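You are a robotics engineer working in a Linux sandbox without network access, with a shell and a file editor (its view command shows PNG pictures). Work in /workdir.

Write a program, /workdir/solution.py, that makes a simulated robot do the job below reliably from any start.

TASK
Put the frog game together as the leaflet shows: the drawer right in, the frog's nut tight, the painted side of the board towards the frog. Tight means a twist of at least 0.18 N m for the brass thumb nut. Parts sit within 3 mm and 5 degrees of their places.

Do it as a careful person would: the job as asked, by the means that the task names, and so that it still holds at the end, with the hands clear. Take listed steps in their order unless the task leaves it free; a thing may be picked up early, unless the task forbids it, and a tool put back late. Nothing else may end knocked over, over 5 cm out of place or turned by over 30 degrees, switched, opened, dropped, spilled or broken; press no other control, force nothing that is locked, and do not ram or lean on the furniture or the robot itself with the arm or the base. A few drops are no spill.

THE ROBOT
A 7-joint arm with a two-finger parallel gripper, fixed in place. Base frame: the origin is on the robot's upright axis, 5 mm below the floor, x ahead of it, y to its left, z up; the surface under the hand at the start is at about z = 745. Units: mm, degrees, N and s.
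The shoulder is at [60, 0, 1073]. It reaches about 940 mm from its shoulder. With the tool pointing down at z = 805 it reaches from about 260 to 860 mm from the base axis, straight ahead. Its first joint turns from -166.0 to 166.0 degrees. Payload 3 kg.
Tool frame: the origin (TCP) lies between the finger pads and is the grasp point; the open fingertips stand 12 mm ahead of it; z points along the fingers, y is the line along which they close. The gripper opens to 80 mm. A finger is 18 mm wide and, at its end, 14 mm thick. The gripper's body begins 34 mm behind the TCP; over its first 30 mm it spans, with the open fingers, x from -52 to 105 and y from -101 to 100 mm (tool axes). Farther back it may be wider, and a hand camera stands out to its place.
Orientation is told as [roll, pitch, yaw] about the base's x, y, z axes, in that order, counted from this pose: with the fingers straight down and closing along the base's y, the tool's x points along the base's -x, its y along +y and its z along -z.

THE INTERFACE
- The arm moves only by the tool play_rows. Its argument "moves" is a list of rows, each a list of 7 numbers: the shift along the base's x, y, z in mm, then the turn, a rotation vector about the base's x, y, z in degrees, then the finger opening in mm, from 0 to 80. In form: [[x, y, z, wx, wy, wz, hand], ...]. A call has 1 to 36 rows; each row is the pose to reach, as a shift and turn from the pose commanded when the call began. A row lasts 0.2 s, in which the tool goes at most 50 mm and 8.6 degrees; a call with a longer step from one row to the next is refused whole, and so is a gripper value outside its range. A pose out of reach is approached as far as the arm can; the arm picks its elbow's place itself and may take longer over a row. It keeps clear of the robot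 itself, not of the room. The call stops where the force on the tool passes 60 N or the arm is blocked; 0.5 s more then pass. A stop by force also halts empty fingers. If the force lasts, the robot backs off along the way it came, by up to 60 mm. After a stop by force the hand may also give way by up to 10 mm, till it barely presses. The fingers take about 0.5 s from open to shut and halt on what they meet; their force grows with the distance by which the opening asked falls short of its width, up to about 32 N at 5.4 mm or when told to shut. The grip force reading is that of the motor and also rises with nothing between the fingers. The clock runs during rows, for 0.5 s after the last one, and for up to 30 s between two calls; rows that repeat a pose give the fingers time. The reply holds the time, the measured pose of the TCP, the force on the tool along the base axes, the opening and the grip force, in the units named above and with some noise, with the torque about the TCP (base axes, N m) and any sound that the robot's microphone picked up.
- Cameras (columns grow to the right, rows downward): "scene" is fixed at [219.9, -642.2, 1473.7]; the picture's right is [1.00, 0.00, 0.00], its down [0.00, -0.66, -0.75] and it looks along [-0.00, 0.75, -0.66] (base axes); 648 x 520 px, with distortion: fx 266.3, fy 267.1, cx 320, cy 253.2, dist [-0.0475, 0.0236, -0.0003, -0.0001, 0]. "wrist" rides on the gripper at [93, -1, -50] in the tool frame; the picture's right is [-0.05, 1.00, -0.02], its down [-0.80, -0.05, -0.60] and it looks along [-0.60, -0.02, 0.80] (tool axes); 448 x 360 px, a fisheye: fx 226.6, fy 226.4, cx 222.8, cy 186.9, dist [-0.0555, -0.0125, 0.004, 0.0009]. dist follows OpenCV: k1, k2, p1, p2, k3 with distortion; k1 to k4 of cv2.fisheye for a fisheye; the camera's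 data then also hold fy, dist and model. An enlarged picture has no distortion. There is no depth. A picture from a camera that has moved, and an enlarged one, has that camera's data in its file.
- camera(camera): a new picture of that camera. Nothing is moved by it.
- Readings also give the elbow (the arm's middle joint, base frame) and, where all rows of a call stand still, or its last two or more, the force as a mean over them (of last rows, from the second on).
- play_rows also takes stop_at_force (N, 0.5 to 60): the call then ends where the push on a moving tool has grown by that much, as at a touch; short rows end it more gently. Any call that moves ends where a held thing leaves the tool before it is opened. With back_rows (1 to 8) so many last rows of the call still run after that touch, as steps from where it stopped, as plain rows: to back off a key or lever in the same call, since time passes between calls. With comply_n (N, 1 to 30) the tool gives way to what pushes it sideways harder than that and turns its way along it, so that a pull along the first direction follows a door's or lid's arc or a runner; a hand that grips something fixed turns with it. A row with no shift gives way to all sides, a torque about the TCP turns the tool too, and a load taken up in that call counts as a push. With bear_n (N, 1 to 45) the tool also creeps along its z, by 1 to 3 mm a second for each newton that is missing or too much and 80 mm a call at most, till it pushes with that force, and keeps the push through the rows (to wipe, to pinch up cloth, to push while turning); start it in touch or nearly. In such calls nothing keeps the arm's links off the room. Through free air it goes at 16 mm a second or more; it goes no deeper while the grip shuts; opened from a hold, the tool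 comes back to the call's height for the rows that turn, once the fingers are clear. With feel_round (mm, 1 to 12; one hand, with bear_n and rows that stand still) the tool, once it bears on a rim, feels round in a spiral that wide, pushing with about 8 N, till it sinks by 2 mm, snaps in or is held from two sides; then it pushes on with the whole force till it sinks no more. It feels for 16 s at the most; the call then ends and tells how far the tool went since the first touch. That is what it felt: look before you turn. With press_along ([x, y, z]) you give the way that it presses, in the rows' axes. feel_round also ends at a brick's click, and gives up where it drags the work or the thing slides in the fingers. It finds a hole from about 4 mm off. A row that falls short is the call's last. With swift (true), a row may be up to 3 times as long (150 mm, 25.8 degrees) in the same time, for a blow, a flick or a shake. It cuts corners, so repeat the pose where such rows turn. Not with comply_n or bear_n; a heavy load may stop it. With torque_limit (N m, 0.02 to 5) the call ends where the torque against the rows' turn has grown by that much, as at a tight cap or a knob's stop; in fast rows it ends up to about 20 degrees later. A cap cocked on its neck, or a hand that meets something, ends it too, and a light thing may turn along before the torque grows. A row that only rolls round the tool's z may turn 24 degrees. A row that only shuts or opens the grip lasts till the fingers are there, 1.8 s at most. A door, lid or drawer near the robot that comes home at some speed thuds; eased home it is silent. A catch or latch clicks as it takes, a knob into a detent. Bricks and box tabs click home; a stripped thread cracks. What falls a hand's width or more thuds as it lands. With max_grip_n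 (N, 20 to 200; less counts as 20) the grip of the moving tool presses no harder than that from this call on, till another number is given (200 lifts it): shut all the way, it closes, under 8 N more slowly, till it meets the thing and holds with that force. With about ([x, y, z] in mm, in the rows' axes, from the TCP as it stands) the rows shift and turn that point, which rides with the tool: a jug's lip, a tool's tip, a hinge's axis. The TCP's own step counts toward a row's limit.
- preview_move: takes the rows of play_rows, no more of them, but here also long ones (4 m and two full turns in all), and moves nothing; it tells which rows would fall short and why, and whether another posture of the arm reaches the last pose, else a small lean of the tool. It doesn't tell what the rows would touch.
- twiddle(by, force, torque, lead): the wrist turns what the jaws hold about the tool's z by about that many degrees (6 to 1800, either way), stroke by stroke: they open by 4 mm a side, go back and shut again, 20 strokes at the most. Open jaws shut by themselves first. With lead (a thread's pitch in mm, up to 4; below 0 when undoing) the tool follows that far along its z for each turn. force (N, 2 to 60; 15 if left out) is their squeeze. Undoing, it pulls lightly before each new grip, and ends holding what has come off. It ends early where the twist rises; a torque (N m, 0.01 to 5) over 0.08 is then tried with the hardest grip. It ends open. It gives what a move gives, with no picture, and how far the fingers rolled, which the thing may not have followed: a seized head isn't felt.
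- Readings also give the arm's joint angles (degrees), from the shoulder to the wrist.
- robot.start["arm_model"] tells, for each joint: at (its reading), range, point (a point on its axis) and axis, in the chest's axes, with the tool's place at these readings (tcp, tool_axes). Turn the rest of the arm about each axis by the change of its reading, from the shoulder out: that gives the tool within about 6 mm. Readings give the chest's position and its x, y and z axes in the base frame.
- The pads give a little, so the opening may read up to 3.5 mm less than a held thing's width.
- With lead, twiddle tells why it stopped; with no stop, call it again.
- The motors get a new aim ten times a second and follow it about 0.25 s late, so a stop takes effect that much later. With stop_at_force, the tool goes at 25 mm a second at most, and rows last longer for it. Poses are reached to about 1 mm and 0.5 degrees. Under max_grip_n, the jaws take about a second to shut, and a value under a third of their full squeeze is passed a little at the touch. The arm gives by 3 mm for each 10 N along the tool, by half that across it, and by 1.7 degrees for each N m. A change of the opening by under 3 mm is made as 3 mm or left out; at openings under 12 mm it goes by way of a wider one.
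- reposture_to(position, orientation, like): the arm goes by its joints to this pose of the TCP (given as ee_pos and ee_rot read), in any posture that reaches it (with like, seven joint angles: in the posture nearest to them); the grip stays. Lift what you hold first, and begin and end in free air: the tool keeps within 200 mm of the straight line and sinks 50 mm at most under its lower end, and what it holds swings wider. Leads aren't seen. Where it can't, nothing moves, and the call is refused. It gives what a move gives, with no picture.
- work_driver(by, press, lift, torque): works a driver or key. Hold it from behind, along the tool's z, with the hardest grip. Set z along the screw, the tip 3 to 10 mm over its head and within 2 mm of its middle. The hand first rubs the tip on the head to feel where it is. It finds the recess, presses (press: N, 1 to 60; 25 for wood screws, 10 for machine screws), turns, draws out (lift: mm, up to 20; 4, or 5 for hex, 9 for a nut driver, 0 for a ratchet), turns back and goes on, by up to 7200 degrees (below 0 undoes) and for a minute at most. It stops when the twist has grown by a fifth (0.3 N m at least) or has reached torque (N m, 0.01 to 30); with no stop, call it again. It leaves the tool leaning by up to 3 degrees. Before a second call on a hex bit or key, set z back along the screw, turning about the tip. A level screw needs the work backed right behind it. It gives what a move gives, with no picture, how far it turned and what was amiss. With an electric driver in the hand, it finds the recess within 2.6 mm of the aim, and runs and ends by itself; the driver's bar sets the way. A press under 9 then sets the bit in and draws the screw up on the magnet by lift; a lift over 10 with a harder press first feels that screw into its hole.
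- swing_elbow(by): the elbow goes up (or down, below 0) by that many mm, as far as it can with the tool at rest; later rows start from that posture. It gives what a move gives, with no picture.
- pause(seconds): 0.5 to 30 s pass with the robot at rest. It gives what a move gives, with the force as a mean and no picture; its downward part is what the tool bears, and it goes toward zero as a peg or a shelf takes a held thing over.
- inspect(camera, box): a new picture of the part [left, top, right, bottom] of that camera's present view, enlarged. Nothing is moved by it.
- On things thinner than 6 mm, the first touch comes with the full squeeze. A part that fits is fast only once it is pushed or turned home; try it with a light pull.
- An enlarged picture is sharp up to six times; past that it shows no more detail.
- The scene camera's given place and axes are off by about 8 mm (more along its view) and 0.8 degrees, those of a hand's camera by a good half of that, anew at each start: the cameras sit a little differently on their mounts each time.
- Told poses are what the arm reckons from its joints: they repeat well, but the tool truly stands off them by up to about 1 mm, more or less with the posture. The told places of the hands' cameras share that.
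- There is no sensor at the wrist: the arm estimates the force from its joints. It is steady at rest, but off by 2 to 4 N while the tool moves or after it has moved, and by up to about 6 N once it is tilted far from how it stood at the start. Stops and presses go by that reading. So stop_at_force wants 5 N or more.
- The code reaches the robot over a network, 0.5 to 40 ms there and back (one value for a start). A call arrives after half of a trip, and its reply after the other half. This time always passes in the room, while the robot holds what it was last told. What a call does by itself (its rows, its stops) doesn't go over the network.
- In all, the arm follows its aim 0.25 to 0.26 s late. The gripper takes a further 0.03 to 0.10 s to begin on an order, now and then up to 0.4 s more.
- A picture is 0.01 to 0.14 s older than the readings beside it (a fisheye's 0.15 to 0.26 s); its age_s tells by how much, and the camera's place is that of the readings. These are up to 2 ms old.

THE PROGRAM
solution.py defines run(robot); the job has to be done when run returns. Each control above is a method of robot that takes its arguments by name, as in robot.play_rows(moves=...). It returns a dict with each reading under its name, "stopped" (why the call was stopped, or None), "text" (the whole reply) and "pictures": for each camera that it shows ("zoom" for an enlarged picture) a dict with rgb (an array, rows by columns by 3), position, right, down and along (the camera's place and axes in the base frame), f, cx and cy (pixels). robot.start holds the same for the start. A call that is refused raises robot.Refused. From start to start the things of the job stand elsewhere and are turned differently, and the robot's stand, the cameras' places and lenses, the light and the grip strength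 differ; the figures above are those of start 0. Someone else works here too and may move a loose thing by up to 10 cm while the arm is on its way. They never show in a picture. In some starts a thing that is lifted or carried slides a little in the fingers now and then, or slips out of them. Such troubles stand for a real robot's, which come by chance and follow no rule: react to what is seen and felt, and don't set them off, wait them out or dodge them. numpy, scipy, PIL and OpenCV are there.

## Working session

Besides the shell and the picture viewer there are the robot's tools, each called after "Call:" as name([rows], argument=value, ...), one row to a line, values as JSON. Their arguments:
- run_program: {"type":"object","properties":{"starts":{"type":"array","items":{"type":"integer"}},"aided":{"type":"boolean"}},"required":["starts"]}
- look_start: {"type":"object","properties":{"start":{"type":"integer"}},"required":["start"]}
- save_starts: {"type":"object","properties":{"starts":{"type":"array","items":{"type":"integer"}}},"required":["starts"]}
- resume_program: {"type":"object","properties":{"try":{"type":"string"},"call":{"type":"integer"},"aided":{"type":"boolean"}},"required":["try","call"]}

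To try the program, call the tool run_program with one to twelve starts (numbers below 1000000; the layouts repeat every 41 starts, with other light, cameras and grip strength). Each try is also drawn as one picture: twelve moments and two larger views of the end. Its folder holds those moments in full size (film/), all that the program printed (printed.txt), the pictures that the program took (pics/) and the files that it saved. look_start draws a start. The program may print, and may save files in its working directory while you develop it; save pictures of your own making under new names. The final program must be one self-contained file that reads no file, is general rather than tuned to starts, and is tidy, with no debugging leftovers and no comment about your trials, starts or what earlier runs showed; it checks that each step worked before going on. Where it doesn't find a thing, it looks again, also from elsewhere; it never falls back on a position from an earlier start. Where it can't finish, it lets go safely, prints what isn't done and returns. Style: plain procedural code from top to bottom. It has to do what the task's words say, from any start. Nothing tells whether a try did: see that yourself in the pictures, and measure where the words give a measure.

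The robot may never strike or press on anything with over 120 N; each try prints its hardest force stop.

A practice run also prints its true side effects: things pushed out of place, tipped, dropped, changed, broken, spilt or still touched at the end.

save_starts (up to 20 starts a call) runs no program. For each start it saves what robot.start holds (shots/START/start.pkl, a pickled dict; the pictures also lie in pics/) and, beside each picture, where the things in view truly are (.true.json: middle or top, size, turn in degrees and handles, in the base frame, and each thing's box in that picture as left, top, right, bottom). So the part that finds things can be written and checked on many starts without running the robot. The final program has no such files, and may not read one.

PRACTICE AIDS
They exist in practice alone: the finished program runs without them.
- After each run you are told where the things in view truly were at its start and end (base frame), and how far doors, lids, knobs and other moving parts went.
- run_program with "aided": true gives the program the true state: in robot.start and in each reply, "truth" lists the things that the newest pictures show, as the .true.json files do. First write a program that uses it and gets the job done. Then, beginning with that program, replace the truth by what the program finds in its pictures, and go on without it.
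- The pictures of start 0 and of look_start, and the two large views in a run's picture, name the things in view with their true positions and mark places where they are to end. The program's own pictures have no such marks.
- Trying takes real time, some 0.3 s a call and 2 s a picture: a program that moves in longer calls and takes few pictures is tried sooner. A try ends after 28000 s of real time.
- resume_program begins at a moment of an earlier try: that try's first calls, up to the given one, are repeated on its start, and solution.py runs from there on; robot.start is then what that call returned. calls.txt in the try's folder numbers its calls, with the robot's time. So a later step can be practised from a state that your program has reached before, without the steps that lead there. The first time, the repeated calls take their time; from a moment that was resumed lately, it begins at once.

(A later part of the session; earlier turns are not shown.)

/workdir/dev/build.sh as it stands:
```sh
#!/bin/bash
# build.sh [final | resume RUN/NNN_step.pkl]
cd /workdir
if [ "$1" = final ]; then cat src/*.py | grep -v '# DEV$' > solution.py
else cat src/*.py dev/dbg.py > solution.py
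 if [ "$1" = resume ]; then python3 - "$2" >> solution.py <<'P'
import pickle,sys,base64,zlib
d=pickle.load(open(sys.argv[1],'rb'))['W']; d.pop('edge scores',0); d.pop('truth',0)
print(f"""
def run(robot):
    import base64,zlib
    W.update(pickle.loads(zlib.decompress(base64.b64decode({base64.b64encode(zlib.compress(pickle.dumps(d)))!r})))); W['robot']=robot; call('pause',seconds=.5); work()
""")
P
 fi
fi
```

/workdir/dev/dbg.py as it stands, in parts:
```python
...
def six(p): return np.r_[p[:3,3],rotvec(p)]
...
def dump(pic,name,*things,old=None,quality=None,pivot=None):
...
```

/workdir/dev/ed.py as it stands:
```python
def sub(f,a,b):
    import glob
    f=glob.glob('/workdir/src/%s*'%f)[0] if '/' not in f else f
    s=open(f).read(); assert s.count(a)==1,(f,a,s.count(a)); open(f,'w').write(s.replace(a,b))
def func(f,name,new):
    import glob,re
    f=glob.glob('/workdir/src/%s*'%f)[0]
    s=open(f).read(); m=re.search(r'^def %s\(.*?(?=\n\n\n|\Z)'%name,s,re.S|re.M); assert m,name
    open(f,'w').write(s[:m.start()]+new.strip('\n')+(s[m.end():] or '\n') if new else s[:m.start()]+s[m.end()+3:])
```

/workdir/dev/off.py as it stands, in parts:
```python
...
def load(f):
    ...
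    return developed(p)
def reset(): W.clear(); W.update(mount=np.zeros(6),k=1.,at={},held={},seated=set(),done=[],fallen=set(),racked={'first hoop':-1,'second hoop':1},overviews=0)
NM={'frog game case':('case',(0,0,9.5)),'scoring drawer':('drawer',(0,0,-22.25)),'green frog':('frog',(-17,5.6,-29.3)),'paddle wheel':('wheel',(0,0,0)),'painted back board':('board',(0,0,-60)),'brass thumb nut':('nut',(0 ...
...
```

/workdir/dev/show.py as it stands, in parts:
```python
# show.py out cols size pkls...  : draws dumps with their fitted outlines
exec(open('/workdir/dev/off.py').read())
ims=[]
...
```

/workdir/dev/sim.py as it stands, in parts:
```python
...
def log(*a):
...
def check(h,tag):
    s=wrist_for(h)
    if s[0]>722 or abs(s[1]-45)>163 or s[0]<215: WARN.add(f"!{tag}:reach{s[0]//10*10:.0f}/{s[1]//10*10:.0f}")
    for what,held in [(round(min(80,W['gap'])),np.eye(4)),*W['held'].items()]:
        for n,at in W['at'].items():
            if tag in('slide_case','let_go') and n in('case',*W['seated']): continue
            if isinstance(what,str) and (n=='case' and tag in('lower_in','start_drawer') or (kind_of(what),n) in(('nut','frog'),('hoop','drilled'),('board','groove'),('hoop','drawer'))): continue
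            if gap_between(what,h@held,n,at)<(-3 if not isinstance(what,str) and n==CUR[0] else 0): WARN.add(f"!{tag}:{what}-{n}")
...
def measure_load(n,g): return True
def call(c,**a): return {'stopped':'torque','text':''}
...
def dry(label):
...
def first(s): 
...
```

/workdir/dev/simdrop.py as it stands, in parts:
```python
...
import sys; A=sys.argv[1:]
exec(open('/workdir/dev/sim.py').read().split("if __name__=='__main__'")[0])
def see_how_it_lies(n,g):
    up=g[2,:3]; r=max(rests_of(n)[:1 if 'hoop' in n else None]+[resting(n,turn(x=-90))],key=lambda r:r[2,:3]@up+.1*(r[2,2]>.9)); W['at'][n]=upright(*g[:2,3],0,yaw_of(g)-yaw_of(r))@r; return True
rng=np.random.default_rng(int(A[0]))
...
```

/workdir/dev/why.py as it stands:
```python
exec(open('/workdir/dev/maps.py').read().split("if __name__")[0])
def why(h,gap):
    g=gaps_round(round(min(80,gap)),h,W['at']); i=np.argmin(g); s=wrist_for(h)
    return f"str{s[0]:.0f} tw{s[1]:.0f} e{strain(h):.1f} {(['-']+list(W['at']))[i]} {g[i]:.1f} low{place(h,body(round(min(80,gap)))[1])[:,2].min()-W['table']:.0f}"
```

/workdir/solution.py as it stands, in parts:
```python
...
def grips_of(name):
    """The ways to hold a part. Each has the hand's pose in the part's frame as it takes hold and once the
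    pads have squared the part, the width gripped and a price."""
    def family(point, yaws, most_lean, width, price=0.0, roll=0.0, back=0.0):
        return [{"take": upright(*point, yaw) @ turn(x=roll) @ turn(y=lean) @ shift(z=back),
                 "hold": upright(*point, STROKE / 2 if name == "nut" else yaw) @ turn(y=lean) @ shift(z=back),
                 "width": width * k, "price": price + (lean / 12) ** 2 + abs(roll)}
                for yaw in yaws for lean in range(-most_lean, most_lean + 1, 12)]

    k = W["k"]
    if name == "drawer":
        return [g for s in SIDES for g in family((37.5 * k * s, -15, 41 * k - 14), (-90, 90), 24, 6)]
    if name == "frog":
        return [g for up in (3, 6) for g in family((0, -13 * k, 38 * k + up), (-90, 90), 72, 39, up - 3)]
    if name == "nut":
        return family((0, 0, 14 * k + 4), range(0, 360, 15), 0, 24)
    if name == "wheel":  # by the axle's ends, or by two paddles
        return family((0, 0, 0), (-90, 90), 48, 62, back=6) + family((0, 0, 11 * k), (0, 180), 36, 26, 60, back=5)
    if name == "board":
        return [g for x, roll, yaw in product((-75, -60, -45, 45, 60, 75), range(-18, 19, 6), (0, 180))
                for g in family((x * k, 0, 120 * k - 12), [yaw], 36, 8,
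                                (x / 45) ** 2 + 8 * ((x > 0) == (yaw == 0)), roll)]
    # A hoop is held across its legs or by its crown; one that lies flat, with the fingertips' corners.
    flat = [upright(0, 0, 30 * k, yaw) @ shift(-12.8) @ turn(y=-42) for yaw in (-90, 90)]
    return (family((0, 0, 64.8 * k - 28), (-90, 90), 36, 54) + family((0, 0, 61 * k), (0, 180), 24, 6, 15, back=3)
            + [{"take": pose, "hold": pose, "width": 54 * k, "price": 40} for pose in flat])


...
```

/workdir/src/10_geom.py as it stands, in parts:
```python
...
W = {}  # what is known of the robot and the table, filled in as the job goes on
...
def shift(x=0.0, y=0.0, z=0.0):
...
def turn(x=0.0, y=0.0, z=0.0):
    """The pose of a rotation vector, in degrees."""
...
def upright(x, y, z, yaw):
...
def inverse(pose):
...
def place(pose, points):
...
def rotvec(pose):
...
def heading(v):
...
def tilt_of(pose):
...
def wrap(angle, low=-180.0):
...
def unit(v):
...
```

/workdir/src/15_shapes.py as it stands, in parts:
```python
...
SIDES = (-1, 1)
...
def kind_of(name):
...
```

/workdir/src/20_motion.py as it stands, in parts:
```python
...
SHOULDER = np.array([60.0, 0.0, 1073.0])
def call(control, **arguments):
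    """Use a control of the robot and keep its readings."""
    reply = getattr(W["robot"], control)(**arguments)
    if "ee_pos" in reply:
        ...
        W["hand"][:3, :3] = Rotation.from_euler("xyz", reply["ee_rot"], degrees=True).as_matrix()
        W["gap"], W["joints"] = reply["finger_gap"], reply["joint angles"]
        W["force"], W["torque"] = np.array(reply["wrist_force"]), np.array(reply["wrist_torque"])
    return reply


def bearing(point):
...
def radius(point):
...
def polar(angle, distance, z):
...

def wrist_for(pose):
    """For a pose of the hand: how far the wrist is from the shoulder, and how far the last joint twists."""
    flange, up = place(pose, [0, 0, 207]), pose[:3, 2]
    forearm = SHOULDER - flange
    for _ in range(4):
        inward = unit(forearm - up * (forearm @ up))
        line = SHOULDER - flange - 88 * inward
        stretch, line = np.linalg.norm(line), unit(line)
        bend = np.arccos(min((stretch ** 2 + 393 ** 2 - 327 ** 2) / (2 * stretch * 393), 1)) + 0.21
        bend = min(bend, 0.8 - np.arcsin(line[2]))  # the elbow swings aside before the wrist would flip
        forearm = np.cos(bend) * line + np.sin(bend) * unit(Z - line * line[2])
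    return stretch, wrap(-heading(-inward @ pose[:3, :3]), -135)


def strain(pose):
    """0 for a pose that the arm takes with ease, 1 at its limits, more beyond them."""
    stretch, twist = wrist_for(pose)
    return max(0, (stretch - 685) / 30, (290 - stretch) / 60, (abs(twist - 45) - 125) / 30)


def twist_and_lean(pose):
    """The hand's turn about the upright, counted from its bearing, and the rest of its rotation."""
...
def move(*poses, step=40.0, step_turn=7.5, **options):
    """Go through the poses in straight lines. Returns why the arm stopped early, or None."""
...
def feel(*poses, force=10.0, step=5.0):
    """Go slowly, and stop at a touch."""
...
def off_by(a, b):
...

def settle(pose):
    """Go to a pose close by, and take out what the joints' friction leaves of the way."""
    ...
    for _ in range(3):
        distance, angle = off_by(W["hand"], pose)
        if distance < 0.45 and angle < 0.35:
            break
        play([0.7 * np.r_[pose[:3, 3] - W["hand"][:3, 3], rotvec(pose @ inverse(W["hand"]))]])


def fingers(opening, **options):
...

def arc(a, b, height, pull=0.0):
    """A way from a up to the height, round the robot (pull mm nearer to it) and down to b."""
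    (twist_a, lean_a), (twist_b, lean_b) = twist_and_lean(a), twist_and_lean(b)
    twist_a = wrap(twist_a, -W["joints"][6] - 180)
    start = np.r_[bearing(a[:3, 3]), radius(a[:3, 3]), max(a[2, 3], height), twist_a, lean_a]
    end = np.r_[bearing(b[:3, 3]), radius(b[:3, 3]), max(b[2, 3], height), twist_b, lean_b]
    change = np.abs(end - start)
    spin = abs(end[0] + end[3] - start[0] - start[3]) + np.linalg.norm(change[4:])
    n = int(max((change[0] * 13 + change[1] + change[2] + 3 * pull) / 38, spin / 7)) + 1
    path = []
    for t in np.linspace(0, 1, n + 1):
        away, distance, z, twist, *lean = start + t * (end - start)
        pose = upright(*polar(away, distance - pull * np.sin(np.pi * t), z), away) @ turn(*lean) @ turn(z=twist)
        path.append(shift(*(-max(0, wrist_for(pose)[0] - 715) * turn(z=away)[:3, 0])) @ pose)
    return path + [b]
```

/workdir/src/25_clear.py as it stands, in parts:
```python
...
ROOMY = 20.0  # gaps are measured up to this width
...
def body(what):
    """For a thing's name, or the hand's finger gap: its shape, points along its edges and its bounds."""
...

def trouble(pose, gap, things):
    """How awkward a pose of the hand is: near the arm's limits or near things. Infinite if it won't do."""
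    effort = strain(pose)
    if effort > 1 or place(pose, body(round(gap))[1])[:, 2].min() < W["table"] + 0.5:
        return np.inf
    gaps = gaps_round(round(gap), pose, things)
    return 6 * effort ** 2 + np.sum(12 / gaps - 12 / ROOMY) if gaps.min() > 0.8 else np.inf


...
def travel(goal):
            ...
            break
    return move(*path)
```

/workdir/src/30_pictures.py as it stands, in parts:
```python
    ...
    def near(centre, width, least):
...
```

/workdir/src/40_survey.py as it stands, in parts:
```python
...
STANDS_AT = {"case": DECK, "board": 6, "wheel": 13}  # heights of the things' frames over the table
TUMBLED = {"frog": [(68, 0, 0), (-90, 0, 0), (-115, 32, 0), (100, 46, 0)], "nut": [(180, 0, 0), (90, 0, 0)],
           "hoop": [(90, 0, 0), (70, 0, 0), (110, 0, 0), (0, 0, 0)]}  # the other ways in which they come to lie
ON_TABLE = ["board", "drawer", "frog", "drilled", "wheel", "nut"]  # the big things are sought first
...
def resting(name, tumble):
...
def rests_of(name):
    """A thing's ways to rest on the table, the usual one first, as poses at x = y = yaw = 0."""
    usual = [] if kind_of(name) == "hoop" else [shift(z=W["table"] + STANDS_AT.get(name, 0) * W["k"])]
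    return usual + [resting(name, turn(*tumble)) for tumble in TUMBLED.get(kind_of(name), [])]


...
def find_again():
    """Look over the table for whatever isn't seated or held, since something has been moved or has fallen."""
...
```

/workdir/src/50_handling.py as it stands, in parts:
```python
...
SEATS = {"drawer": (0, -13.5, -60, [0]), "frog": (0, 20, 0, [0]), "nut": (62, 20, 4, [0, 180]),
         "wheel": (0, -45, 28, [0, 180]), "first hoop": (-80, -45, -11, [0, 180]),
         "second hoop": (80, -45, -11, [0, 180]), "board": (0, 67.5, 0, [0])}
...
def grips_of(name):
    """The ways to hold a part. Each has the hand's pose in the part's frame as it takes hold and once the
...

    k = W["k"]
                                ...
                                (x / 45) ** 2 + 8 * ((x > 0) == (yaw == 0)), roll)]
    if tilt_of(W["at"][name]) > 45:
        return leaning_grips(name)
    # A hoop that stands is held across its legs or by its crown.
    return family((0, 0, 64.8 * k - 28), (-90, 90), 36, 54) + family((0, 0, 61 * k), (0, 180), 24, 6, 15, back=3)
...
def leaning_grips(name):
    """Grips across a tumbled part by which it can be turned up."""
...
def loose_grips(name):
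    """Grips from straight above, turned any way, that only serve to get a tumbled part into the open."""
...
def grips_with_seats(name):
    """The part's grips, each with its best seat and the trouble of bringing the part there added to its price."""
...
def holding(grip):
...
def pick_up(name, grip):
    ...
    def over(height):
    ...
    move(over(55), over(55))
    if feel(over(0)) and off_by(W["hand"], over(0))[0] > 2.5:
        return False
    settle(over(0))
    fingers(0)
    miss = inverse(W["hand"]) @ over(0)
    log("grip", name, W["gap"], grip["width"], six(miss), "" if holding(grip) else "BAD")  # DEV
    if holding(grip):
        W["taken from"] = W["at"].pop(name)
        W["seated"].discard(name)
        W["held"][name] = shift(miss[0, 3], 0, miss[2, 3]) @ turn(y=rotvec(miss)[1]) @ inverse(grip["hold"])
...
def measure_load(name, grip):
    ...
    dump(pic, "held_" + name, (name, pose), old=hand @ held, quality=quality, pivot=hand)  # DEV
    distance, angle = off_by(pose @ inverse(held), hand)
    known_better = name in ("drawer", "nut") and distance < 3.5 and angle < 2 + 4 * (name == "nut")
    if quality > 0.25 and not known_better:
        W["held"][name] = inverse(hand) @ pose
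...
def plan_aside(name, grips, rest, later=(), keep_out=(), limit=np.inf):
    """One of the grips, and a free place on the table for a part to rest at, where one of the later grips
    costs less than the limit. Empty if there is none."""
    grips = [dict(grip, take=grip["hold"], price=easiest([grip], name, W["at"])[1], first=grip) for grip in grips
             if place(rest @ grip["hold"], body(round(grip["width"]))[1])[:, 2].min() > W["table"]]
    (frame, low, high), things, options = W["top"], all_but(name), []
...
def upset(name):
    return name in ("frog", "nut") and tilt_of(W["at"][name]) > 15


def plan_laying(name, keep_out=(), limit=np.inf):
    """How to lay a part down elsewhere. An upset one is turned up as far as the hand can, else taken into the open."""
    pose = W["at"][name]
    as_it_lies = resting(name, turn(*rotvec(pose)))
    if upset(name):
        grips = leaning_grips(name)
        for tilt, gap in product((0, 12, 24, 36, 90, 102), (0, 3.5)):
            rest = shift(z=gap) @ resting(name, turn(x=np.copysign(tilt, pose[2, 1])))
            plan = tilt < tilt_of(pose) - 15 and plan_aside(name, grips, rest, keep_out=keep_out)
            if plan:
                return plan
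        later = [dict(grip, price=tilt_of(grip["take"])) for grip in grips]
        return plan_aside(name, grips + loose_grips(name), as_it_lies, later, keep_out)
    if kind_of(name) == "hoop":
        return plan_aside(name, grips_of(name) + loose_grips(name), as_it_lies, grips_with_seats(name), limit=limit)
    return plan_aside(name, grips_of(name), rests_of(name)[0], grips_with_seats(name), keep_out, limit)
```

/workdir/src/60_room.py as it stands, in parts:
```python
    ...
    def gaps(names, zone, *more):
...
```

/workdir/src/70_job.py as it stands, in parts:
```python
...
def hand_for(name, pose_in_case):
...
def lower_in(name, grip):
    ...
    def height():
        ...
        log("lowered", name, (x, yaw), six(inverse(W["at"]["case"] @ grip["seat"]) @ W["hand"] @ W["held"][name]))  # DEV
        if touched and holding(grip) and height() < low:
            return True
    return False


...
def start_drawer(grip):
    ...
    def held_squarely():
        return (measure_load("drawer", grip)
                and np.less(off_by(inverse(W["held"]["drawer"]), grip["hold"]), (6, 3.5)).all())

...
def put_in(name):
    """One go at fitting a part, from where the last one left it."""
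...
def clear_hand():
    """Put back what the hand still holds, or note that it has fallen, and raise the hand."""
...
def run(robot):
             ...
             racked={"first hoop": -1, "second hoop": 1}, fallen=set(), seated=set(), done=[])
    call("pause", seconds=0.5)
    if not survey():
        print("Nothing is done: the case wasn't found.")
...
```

```bash
cd /workdir && python3 - <<'P'
exec(open('/workdir/dev/ed.py').read())
func('20','wrist_for','''
def wrist_for(pose):
    """For a pose of the hand: how far the wrist is from the shoulder, how far it twists and how far it bends."""
    flange, up = place(pose, [0, 0, 207]), pose[:3, 2]
    forearm = homeward = unit((SHOULDER - flange) * [1, 1, 0])
    for _ in range(4):
        across = forearm - up * (forearm @ up)
        side = np.copysign(1, across @ homeward)
        slack = max(0, 0.45 - np.linalg.norm(across))  # with the wrist nearly straight, the elbow swings instead
        inward = unit(side * across + slack * unit(homeward - up * (homeward @ up)))
        line = SHOULDER - flange - 88 * inward
        stretch, line = np.linalg.norm(line), unit(line)
        bend = np.arccos(min((stretch ** 2 + 393 ** 2 - 327 ** 2) / (2 * stretch * 393), 1)) + 0.21
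        forearm = np.cos(bend) * line + np.sin(bend) * unit(Z - line * line[2])
    return stretch, wrap(-heading(-inward @ pose[:3, :3]), -135), side * np.degrees(np.arccos(min(forearm @ up, 1)))
''')
func('20','strain','''
def strain(pose):
    """0 for a pose that the arm takes with ease, 1 at its limits, more beyond them."""
    stretch, twist, bend = wrist_for(pose)
    return max(0, (stretch - 685) / 30, (290 - stretch) / 60, (abs(twist - 45) - 125) / 30, (5 - bend) / 33)
''')
sub('25','''    return 6 * effort ** 2 + np.sum(12 / gaps - 12 / ROOMY) if gaps.min() > 0.8 else np.inf''',
'''    failures = sum(near(pose, other, 10, 9) for other in W["failed poses"])
    return 6 * effort ** 2 + 30 * failures + np.sum(12 / gaps - 12 / ROOMY) if gaps.min() > 0.8 else np.inf''')
sub('20','''def settle(pose):''','''def near(a, b, distance, angle):
    return np.less(off_by(a, b), (distance, angle)).all()


def settle(pose):''')
sub('20','''        distance, angle = off_by(W["hand"], pose)
        if distance < 0.45 and angle < 0.35:
''','''        if near(W["hand"], pose, 0.45, 0.35):
''')
sub('25','''    return move(*path)''','''    stopped = move(*path)
    if not stopped and not near(W["hand"], goal, 6, 3): log("SHORT", six(goal), off_by(W["hand"], goal), wrist_for(goal), W["joints"])  # DEV
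    return stopped''')
sub('70','''        return (measure_load("drawer", grip)
                and np.less(off_by(inverse(W["held"]["drawer"]), grip["hold"]), (6, 3.5)).all())''','''        return measure_load("drawer", grip) and near(inverse(W["held"]["drawer"]), grip["hold"], 6, 3.5)''')
sub('50','''    distance, angle = off_by(pose @ inverse(held), hand)
    known_better = name in ("drawer", "nut") and distance < 3.5 and angle < 2 + 4 * (name == "nut")
''','''    known_better = name in ("drawer", "nut") and near(pose @ inverse(held), hand, 3.5, 2 if big else 6)
''')
sub('50','''    if feel(over(0)) and off_by(W["hand"], over(0))[0] > 2.5:
        return False
    settle(over(0))
    fingers(0)
''','''    feel(over(0))
    W["failed poses"].append(over(0))  # till it holds
    if not near(W["hand"], over(0), 2.5, 3):
        log("blocked", name, six(inverse(over(0)) @ W["hand"]), W["joints"])  # DEV
        return False
    settle(over(0))
    fingers(0)
''')
sub('50','''        W["taken from"] = W["at"].pop(name)
''','''        W["failed poses"].pop()
        W["taken from"] = W["at"].pop(name)
''')
sub('70','''        if touched and holding(grip) and height() < low:
            return True
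    return False''','''        if touched and holding(grip) and height() < low:
            return True
    W["failed poses"].append(hand_for(name, grip["seat"]))
    return False''')
sub('70','''    call("pause", seconds=0.5)
    if not survey''','''    W["failed poses"] = []
    call("pause", seconds=0.5)
    if not survey''')
sub('50','''        for tilt, gap in product((0, 12, 24, 36, 90, 102), (0, 3.5)):
            rest = shift(z=gap) @ resting(name, turn(x=np.copysign(tilt, pose[2, 1])))''','''        for tilt, side, gap in product((0, 12, 24, 36, 90, 102, 108), SIDES, (0, 3.5)):
            rest = shift(z=gap) @ resting(name, turn(x=side * tilt))''')
sub('/workdir/dev/off.py',"overviews=0)","overviews=0); W['failed poses']=[]")
sub('/workdir/dev/sim.py',"or s[0]<215:","or s[0]<215 or s[2]<-33:")
P
python3 dev/simdrop.py 0 | sed 's/aside-//g' >/tmp/o0 & python3 dev/simdrop.py 1 | sed 's/aside-//g' > /tmp/o1 & python3 dev/sim.py 0 1 2 3 4 5 6 7 8 9 10 11 12 13 14 16 > /tmp/o2; wait; cat /tmp/o0 /tmp/o1 | grep -E 'False|!|hoop .[179]|nut'; grep -E '!|inf' /tmp/o2
cat > /tmp/t.py <<'P'
exec(open('/workdir/dev/off.py').read())
E=[]
for f in glob.glob('runs/022_start1[578]/*.pkl')[::3]:
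    if 'step' in f: continue
    w=pickle.load(open(f,'rb'))['W']; s=wrist_for(w['hand']); E.append((tilt_of(w['hand']),s[1]+w['joints'][6],s[2]-w['joints'][5],s[2]))
E=np.array(E); print(len(E),np.percentile(E,[0,5,50,95,100],axis=0))
P
python3 /tmp/t.py
```

```text
0 frog (100, 46, 0) True 1s frog(12:16) frog:1 !pick_up:58-frog
1 frog (100, 46, 0) True 2s frog(12:16) frog:3 !pick_up:57-frog
19 nut (180, 0, 0) True 2s nut(102:16) nut(24:16) nut:3
17 nut (180, 0, 0) True 1s nut(102:16) nut(36:16) nut:3
19 nut (90, 0, 0) True 1s nut(12:16) nut:3
15 nut (90, 0, 0) True 2s nut(90:16) nut(24:16) nut:3
17 first hoop (90, 0, 0) True 3s first hoop(90:16) first:30 !bring_over:reach320/150 !bring_over:reach320/160 !bring_over:reach330/150 !bring_over:reach330/160 !bring_over:reach340/160 !bring_over:reach350/160 !bring_over:reach360/160 !bring_over:reach370/160 !bring_over:reach380/170 !bring_over:reach400/170 !look_from:reach390/130 !look_from:reach390/140 !look_from:reach400/120 !look_from:reach400/150 !look_from:reach410/160
27 first hoop (90, 0, 0) True 1s first:32 !bring_over:reach490/180 !bring_over:reach490/190 !bring_over:reach500/180 !bring_over:reach500/190 !look_from:reach460/120 !look_from:reach460/130 !look_from:reach460/140 !look_from:reach470/140 !look_from:reach470/150 !look_from:reach480/160 !look_from:reach490/170 !look_from:reach500/170
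22 first hoop (70, 0, 0) True 1s first:24
22 first hoop (70, 0, 0) True 3s first hoop(70:16) first:31 !bring_over:reach240/-40 !bring_over:reach240/-50 !bring_over:reach240/-60 !bring_over:reach240/-70 !bring_over:reach240/-80 !bring_over:reach250/-100 !bring_over:reach250/-90 !bring_over:reach260/-100 !bring_over:reach260/-110 !bring_over:reach270/-120 !bring_over:reach280/-130 !bring_over:reach290/220 !bring_over:reach300/210 !bring_over:reach310/200 !look_from:reach260/-130 !look_from:reach260/-140 !look_from:reach270/-130 !look_from:reach270/210 !look_from:reach270/220 !look_from:reach280/-130 !look_from:reach280/210 !look_from:reach290/-130 !look_from:reach290/200 !look_from:reach300/-140 !look_from:reach300/200 !look_from:reach310/-130 !look_from:reach310/190 !look_from:reach320/-130
24 first hoop (110, 0, 0) False 174s first hoop(110:0) first:inf first hoop(110:0) first:inf first hoop(110:0) first:inf first hoop(110:0) first:inf first hoop(110:0) first:inf
17 first hoop (110, 0, 0) True 1s first hoop(110:16) first:30 !bring_over:reach330/160 !bring_over:reach330/170 !bring_over:reach340/160 !bring_over:reach350/170 !bring_over:reach360/170 !bring_over:reach380/170 !bring_over:reach390/170 !bring_over:reach410/170 !look_from:reach390/130 !look_from:reach390/140 !look_from:reach400/120 !look_from:reach400/150 !look_from:reach410/160
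0 frog (100, 46, 0) True 3s frog(12:16) frog:1 !pick_up:58-frog
15 frog (100, 46, 0) True 6s frog(90:16) frog(0:16) frog:1 !pick_up:54-frog
19 nut (180, 0, 0) True 2s nut(108:16) nut(24:16) nut:3
27 nut (180, 0, 0) True 3s nut(180:16) nut(102:16) nut(90:16) nut(24:16) nut:3
1 nut (90, 0, 0) True 2s nut(24:16) nut:4
27 nut (90, 0, 0) True 2s nut(90:16) nut(24:16) nut:3
23 first hoop (90, 0, 0) True 1s first:26
22 first hoop (90, 0, 0) True 1s first:30 !bring_over:reach320/-100 !bring_over:reach320/-110 !bring_over:reach320/-120 !bring_over:reach320/-130 !bring_over:reach320/-140 !bring_over:reach320/-90 !bring_over:reach320/200 !bring_over:reach320/210 !bring_over:reach320/220 !bring_over:reach330/-80 !bring_over:reach330/-90 !bring_over:reach340/-70 !bring_over:reach350/-60 !bring_over:reach360/-60 !look_from:reach260/-130 !look_from:reach260/-140 !look_from:reach270/-130 !look_from:reach270/210 !look_from:reach270/220 !look_from:reach280/-130 !look_from:reach280/210 !look_from:reach290/-130 !look_from:reach290/200 !look_from:reach300/-140 !look_from:reach300/200 !look_from:reach310/-130 !look_from:reach310/190 !look_from:reach320/-130
0 first hoop (70, 0, 0) True 2s first hoop(70:16) first:31 !bring_over:reach310/150 !bring_over:reach320/150 !bring_over:reach320/160 !bring_over:reach330/160 !bring_over:reach340/160 !bring_over:reach350/160 !bring_over:reach370/160 !bring_over:reach380/170 !bring_over:reach390/170 !look_from:reach370/130 !look_from:reach370/140 !look_from:reach380/120 !look_from:reach380/140 !look_from:reach380/150 !look_from:reach390/150 !look_from:reach400/160 !look_from:reach410/160 !pick_up:first hoop-frog
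23 first hoop (70, 0, 0) True 3s first hoop(70:16) first:25
24 first hoop (110, 0, 0) False 130s first hoop(110:0) first:inf first hoop(110:0) first:inf first hoop(110:0) first:inf first hoop(110:0) first:inf first hoop(110:0) first:inf
17 first hoop (110, 0, 0) True 3s first hoop(110:16) first:30 !bring_over:reach330/160 !bring_over:reach330/170 !bring_over:reach340/160 !bring_over:reach350/160 !bring_over:reach360/160 !bring_over:reach370/160 !bring_over:reach380/170 !bring_over:reach390/170 !look_from:reach390/130 !look_from:reach390/140 !look_from:reach400/120 !look_from:reach400/150 !look_from:reach410/160
0 17s aside-wheel(0:16) drawer:2 frog:1 nut:7 wheel:2 first:7 second:6 board:3 !put_down:reach320/-120 !put_down:reach320/-130 !put_down:reach320/-140 !put_down:reach320/210
6 17s slide9 drawer:1 frog:2 nut:6 wheel:5 first:9 second:7 board:29 !pick_up:8-board
91 [[  0.1  -42.54 -38.96 -24.49]
 [  0.1  -31.82 -29.31  10.46]
 [  3.11   5.92  -2.72  51.84]
 [ 22.9   37.67   0.1  104.92]
 [ 24.1   49.26   7.63 106.03]]
```

```bash
cd /workdir && python3 - <<'P'
exec(open('/workdir/dev/ed.py').read())
sub('25','''    effort = strain(pose)
''','''    effort = max(strain(pose), strain(shift(z=150) @ pose) - 0.3 if tilt_of(pose) > 22 else 0)
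''')
sub('40','''(110, 0, 0), (0, 0, 0)]}''','''(110, 0, 0)]}''')
sub('40','''    usual = [] if kind_of(name) == "hoop" else [shift(z=W["table"] + STANDS_AT.get(name, 0) * W["k"])]
    return usual + [resting(name, turn(*tumble)) for tumble in TUMBLED.get(kind_of(name), [])]''','''    usual = shift(z=W["table"] + STANDS_AT.get(name, 0) * W["k"])
    return [usual] + [resting(name, turn(*tumble)) for tumble in TUMBLED.get(kind_of(name), [])]''')
sub('50','''    if tilt_of(W["at"][name]) > 45:
        return leaning_grips(name)
    # A hoop that stands is held''','''    # A hoop is held''')
sub('50','''return name in ("frog", "nut") and tilt_of(W["at"][name]) > 15''','''return kind_of(name) in TUMBLED and tilt_of(W["at"][name]) > 25''')
func('50','plan_laying','''
def plan_laying(name, keep_out=(), limit=np.inf):
    """How to lay a part down elsewhere. An upset one is turned up as far as the hand can, else taken into the open."""
    if not upset(name):
        return plan_aside(name, grips_of(name), rests_of(name)[0], grips_with_seats(name), keep_out, limit)
    pose, grips = W["at"][name], leaning_grips(name)
    tilts = [0] if kind_of(name) == "hoop" else [0, 12, 24, 36, 90, 102, 108]  # let go, they rock to a rest
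    for tilt, side, gap in product(tilts, SIDES, (0, 3.5)):
        rest = shift(z=gap * (name == "nut")) @ resting(name, turn(x=side * tilt))
        plan = tilt < tilt_of(pose) - 20 and plan_aside(name, grips, rest, keep_out=keep_out)
        if plan:
            return plan
    later = [dict(grip, price=tilt_of(grip["take"])) for grip in grips]
    return plan_aside(name, grips + loose_grips(name), resting(name, turn(*rotvec(pose))), later, keep_out)
''')
sub('/workdir/dev/simdrop.py',"[:1 if 'hoop' in n else None]","[:2 if 'hoop' in n else None]")
sub('/workdir/dev/sim.py','''WARN.add(f"!{tag}:reach{s[0]//10*10:.0f}/{s[1]//10*10:.0f}")''','''WARN.add(f"!{tag}:"+('far' if s[0]>722 else 'near' if s[0]<215 else 'bend' if s[2]<-33 else 'twist'))''')
P
python3 dev/simdrop.py 0 | sed 's/aside-//g' >/tmp/o0 & python3 dev/simdrop.py 1 | sed 's/aside-//g' > /tmp/o1 & python3 dev/sim.py 0 1 2 3 4 5 6 7 8 9 10 11 12 13 > /tmp/o2 & python3 dev/sim.py 14 15 16 17 18 19 20 21 22 23 24 25 26 27 > /tmp/o3; wait; cat /tmp/o0 /tmp/o1 | grep -E 'False|!|hoop .[179]'; grep -hE '!|inf' /tmp/o2 /tmp/o3
```

```text
0 frog (100, 46, 0) True 2s frog(12:16) frog:1 !pick_up:58-frog
1 frog (100, 46, 0) True 3s frog(12:16) frog:3 !pick_up:57-frog
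17 first hoop (90, 0, 0) True 5s first hoop(90:16) first hoop(0:16) first:3
27 first hoop (90, 0, 0) False 8s first hoop(90:16) first hoop(90:16) first hoop(90:16) first hoop(90:16) first hoop(90:16)
22 first hoop (70, 0, 0) True 3s first hoop(0:16) first:3
22 first hoop (70, 0, 0) True 5s first hoop(0:16) first:3
24 first hoop (110, 0, 0) True 4s first hoop(110:16) first hoop(0:16) first:4
17 first hoop (110, 0, 0) False 8s first hoop(110:16) first hoop(90:16) first hoop(90:16) first hoop(90:16) first hoop(90:16)
0 frog (100, 46, 0) True 3s frog(12:16) frog:1 !pick_up:58-frog
15 frog (100, 46, 0) True 7s frog(90:16) frog(0:16) frog:1 !pick_up:54-frog
23 first hoop (90, 0, 0) True 3s first hoop(0:16) first:3
22 first hoop (90, 0, 0) True 4s first hoop(0:16) first:3
0 first hoop (70, 0, 0) True 6s first hoop(70:16) first hoop(0:16) first:3 !pick_up:first hoop-frog
23 first hoop (70, 0, 0) True 4s first hoop(70:16) first hoop(0:16) first:3
24 first hoop (110, 0, 0) False 6s first hoop(110:16) first hoop(90:16) first hoop(90:16) first hoop(90:16) first hoop(90:16)
17 first hoop (110, 0, 0) False 6s first hoop(110:16) first hoop(90:16) first hoop(90:16) first hoop(90:16) first hoop(90:16)
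0 27s aside-wheel(0:16) drawer:2 frog:1 nut:7 wheel:2 first:7 second:6 board:3 !put_down:twist
6 10s slide9 drawer:1 frog:2 nut:6 wheel:5 first:9 second:7 board:29 !pick_up:8-board
```

```bash
cd /workdir && python3 - <<'P'
exec(open('/workdir/dev/ed.py').read())
func('50','plan_laying','''
def plan_laying(name, keep_out=(), limit=np.inf):
    """How to lay a part down elsewhere. An upset one is turned up as far as the hand can, else taken into the open."""
    if not upset(name):
        return plan_aside(name, grips_of(name), rests_of(name)[0], grips_with_seats(name), keep_out, limit)
    pose, grips, later = W["at"][name], leaning_grips(name), []
    tilts = [0] if kind_of(name) == "hoop" else [0, 12, 24, 36, 90, 102, 108]  # let go, they rock to a rest
    for tilt in sorted({side * tilt for tilt in tilts for side in SIDES if tilt < tilt_of(pose) - 20}, key=abs):
        rest = shift(z=3 * (name == "nut")) @ resting(name, turn(x=tilt))
        fitting = [grip for grip in grips if over_table(rest @ grip["hold"], grip["width"] + 16)]
        plan = plan_aside(name, fitting, rest, keep_out=keep_out)
        if plan:
            return plan
        later += [dict(grip, price=abs(tilt)) for grip in fitting]
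    return plan_aside(name, grips + loose_grips(name), resting(name, turn(*rotvec(pose))), later, keep_out)
''')
sub('50',''', first=grip) for grip in grips
             if place(rest @ grip["hold"], body(round(grip["width"]))[1])[:, 2].min() > W["table"]]''',''', first=grip) for grip in grips]''')
sub('25','''    if effort > 1 or place(pose, body(round(gap))[1])[:, 2].min() < W["table"] + 0.5:''','''    if effort > 1 or not over_table(pose, gap):''')
sub('25','''def trouble(''','''def over_table(pose, gap):
    return place(pose, body(round(gap))[1])[:, 2].min() > W["table"] + 0.5


def trouble(''')
P
cat > /tmp/t.py <<'P'
exec(open('/workdir/dev/sim.py').read().split("if __name__=='__main__'")[0])
_arc=arc
def arc(a,b,h,p=0):
    r=_arc(a,b,h,p); tw=np.array([wrist_for(x) for x in r])
    if np.abs(tw[:,1]-45).max()>160: print('arc',six(a),six(b),W['joints'][6],twist_and_lean(a),twist_and_lean(b),tw[::3].T.round())
    return r
first(0); dry('0')
P
python3 dev/simdrop.py 0 | sed 's/aside-//g' >/tmp/o0 & python3 dev/simdrop.py 1 | sed 's/aside-//g' > /tmp/o1 & python3 /tmp/t.py; wait; cat /tmp/o0 /tmp/o1 | grep -E 'False|hoop .[179]'
```

```text
arc [ 471.13  190.58  794.51   24.47   14.96 -115.11] [263.78 430.68 926.09  12.56  21.75 -59.09] -175.70646441387862 (np.float64(218.02288074830864), array([ 14.78, -18.9 ,   0.  ])) (np.float64(-124.67874093741409), array([ 19.74, -13.66,   0.  ])) [[ 321.  325.  328.  331.  334.  337.  340.  343.  346.  349.  352.  355.  358.  361.  364.  366.]
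 [-103. -126.  212.  189.  167.  144.  122.   99.   77.   54.   32.    9.  -13.  -36.  -59.  -82.]
 [  18.   19.   19.   20.   21.   22.   22.   23.   24.   24.   25.   26.   26.   27.   28.   29.]]
0 20s aside-wheel(0:16) drawer:2 frog:1 nut:7 wheel:2 first:7 second:6 board:3 !put_down:twist
17 first hoop (90, 0, 0) True 2s first hoop(90:16) first hoop(0:16) first:3
27 first hoop (90, 0, 0) True 2s first hoop(90:16) first hoop(0:16) first:3
22 first hoop (70, 0, 0) True 1s first hoop(0:16) first:3
22 first hoop (70, 0, 0) True 2s first hoop(0:16) first:3
24 first hoop (110, 0, 0) True 1s first hoop(110:16) first hoop(0:16) first:4
17 first hoop (110, 0, 0) True 2s first hoop(110:16) first hoop(90:16) first hoop(0:16) first:3
23 first hoop (90, 0, 0) True 1s first hoop(0:16) first:3
22 first hoop (90, 0, 0) True 2s first hoop(0:16) first:3
0 first hoop (70, 0, 0) True 3s first hoop(70:16) first hoop(0:16) first:3 !pick_up:first hoop-frog !pick_up:twist
23 first hoop (70, 0, 0) True 4s first hoop(70:16) first hoop(90:16) first hoop(0:16) first:3
24 first hoop (110, 0, 0) True 1s first hoop(110:16) first hoop(0:16) first:4
17 first hoop (110, 0, 0) True 2s first hoop(110:16) first hoop(90:16) first hoop(0:16) first:3
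```

```bash
cd /workdir && python3 - <<'P'
exec(open('/workdir/dev/ed.py').read())
func('20','strain','''
def turn_of(pose):
    """The hand's turn about the upright, counted from its bearing."""
    return wrap(heading([pose[0, 0] + pose[1, 1], pose[1, 0] - pose[0, 1]]) - bearing(pose[:3, 3]), -135)


def strain(pose):
    """0 for a pose that the arm takes with ease, 1 at its limits, more beyond them."""
    (stretch, twist, bend), plain = wrist_for(pose), turn_of(pose)
    twist = max(abs(plain - 45), abs(wrap(twist, plain - 180) - 45))
    return max(0, (stretch - 685) / 30, (290 - stretch) / 60, (twist - 125) / 30, (5 - bend) / 33)
''')
func('20','twist_and_lean','')
func('20','arc','''
def arc(a, b, height, pull=0.0):
    """A way from a up to the height, round the robot (pull mm nearer to it) and down to b."""
    def polar_form(pose):
        away, twist = bearing(pose[:3, 3]), turn_of(pose)
        lean = rotvec(turn(z=-away) @ pose @ turn(z=-twist))
        return np.r_[away, radius(pose[:3, 3]), max(pose[2, 3], height), twist, lean]

    start, end, path = polar_form(a), polar_form(b), []
    change = np.abs(end - start)
    spin = abs(end[0] + end[3] - start[0] - start[3]) + np.linalg.norm(change[4:])
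    n = int(max((change[0] * 13 + change[1] + change[2] + 3 * pull) / 38, spin / 7)) + 1
    for away, distance, z, twist, *lean in np.linspace(start, end, n + 1):
        pose = upright(*polar(away, distance - pull * np.sin(np.pi * len(path) / n), z), away) @ turn(*lean) @ turn(z=twist)
        path.append(shift(*(-max(0, wrist_for(pose)[0] - 715) * turn(z=away)[:3, 0])) @ pose)
    return path + [b]
''')
sub('20','''W["gap"], W["joints"] = reply["finger_gap"], reply["joint angles"]
        W["force"], W["torque"] = np.array(reply["wrist_force"]), np.array(reply["wrist_torque"])
''','''W["gap"] = reply["finger_gap"]
        W["joints"], W["force"], W["torque"] = reply["joint angles"], np.array(reply["wrist_force"]), np.array(reply["wrist_torque"])  # DEV
''')
P
python3 dev/simdrop.py 0 | sed 's/aside-//g' >/tmp/o0 & python3 dev/simdrop.py 1 | sed 's/aside-//g' > /tmp/o1 & python3 dev/sim.py 0 1 2 3 4 5 6 7 8 9 10 11 12 13 > /tmp/o2 & python3 dev/sim.py 14 15 16 17 18 19 20 21 22 23 24 25 26 27 > /tmp/o3; wait; cat /tmp/o0 /tmp/o1 | grep -E 'False|!'; grep -hE '!|inf' /tmp/o2 /tmp/o3; dev/build.sh
```

```text
0 frog (100, 46, 0) True 3s frog(12:16) frog:1 !pick_up:58-frog
1 frog (100, 46, 0) True 4s frog(12:16) frog:1 !pick_up:57-frog
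0 frog (100, 46, 0) True 2s frog(24:16) frog:1 !pick_up:58-frog
15 frog (100, 46, 0) True 7s frog(90:16) frog(0:16) frog:1 !pick_up:54-frog
0 first hoop (70, 0, 0) True 7s first hoop(70:16) first hoop(0:16) first:3 !pick_up:first hoop-frog !pick_up:twist
6 10s slide9 drawer:1 frog:2 nut:6 wheel:5 first:9 second:7 board:29 !pick_up:8-board
```

```bash
cd /workdir && cat >> dev/dbg.py <<'P'
DROPS=['drawer','frog','nut','wheel','first hoop','board']
if 'run' in globals() and '__file__' in globals() and 'cam' not in globals() or 'cam' not in globals():
    _run,_pick_up,_work=run,pick_up,work
    def run(robot):
        W['aided']=bool(robot.start.get('truth')); _run(robot)
    def pick_up(name,grip):
        ok=_pick_up(name,grip)
        if ok and W.get('aided') and name in DROPS and name not in W.setdefault('dropped',[]):
            W['dropped'].append(name); rng=np.random.default_rng(int(W['hand'][0,3]*10)); h=rng.uniform(0,130); d=unit(W['at']['case'][:3,3]-W['hand'][:3,3])*max(0,h-90)
            log('DROP',name,h+30); move(shift(d[0],d[1],h)@W['hand'])
            call('play_rows',moves=[[0,0,0,0,0,0,float(min(80,W['gap']+4))],[0,0,0,0,0,0,float(min(80,W['gap']+4))],[0,0,25,0,0,0,float(min(80,W['gap']+4))]]); fingers(0)
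        return ok
    def work():
        if not W.get('aided'): return _work()
        for name in SEATS:
            for _ in range(4*(name not in W['done'])):
                dump(W["wide"], "step_" + name)
                if put_in(name): W['done'].append(name); break
                log("AMISS", name); clear_hand()
                if name=='board' and _==1: break
                find_again()
        print('not done',[n for n in SEATS if n not in W['done']])
P
dev/build.sh
```

```text
(no output)
```

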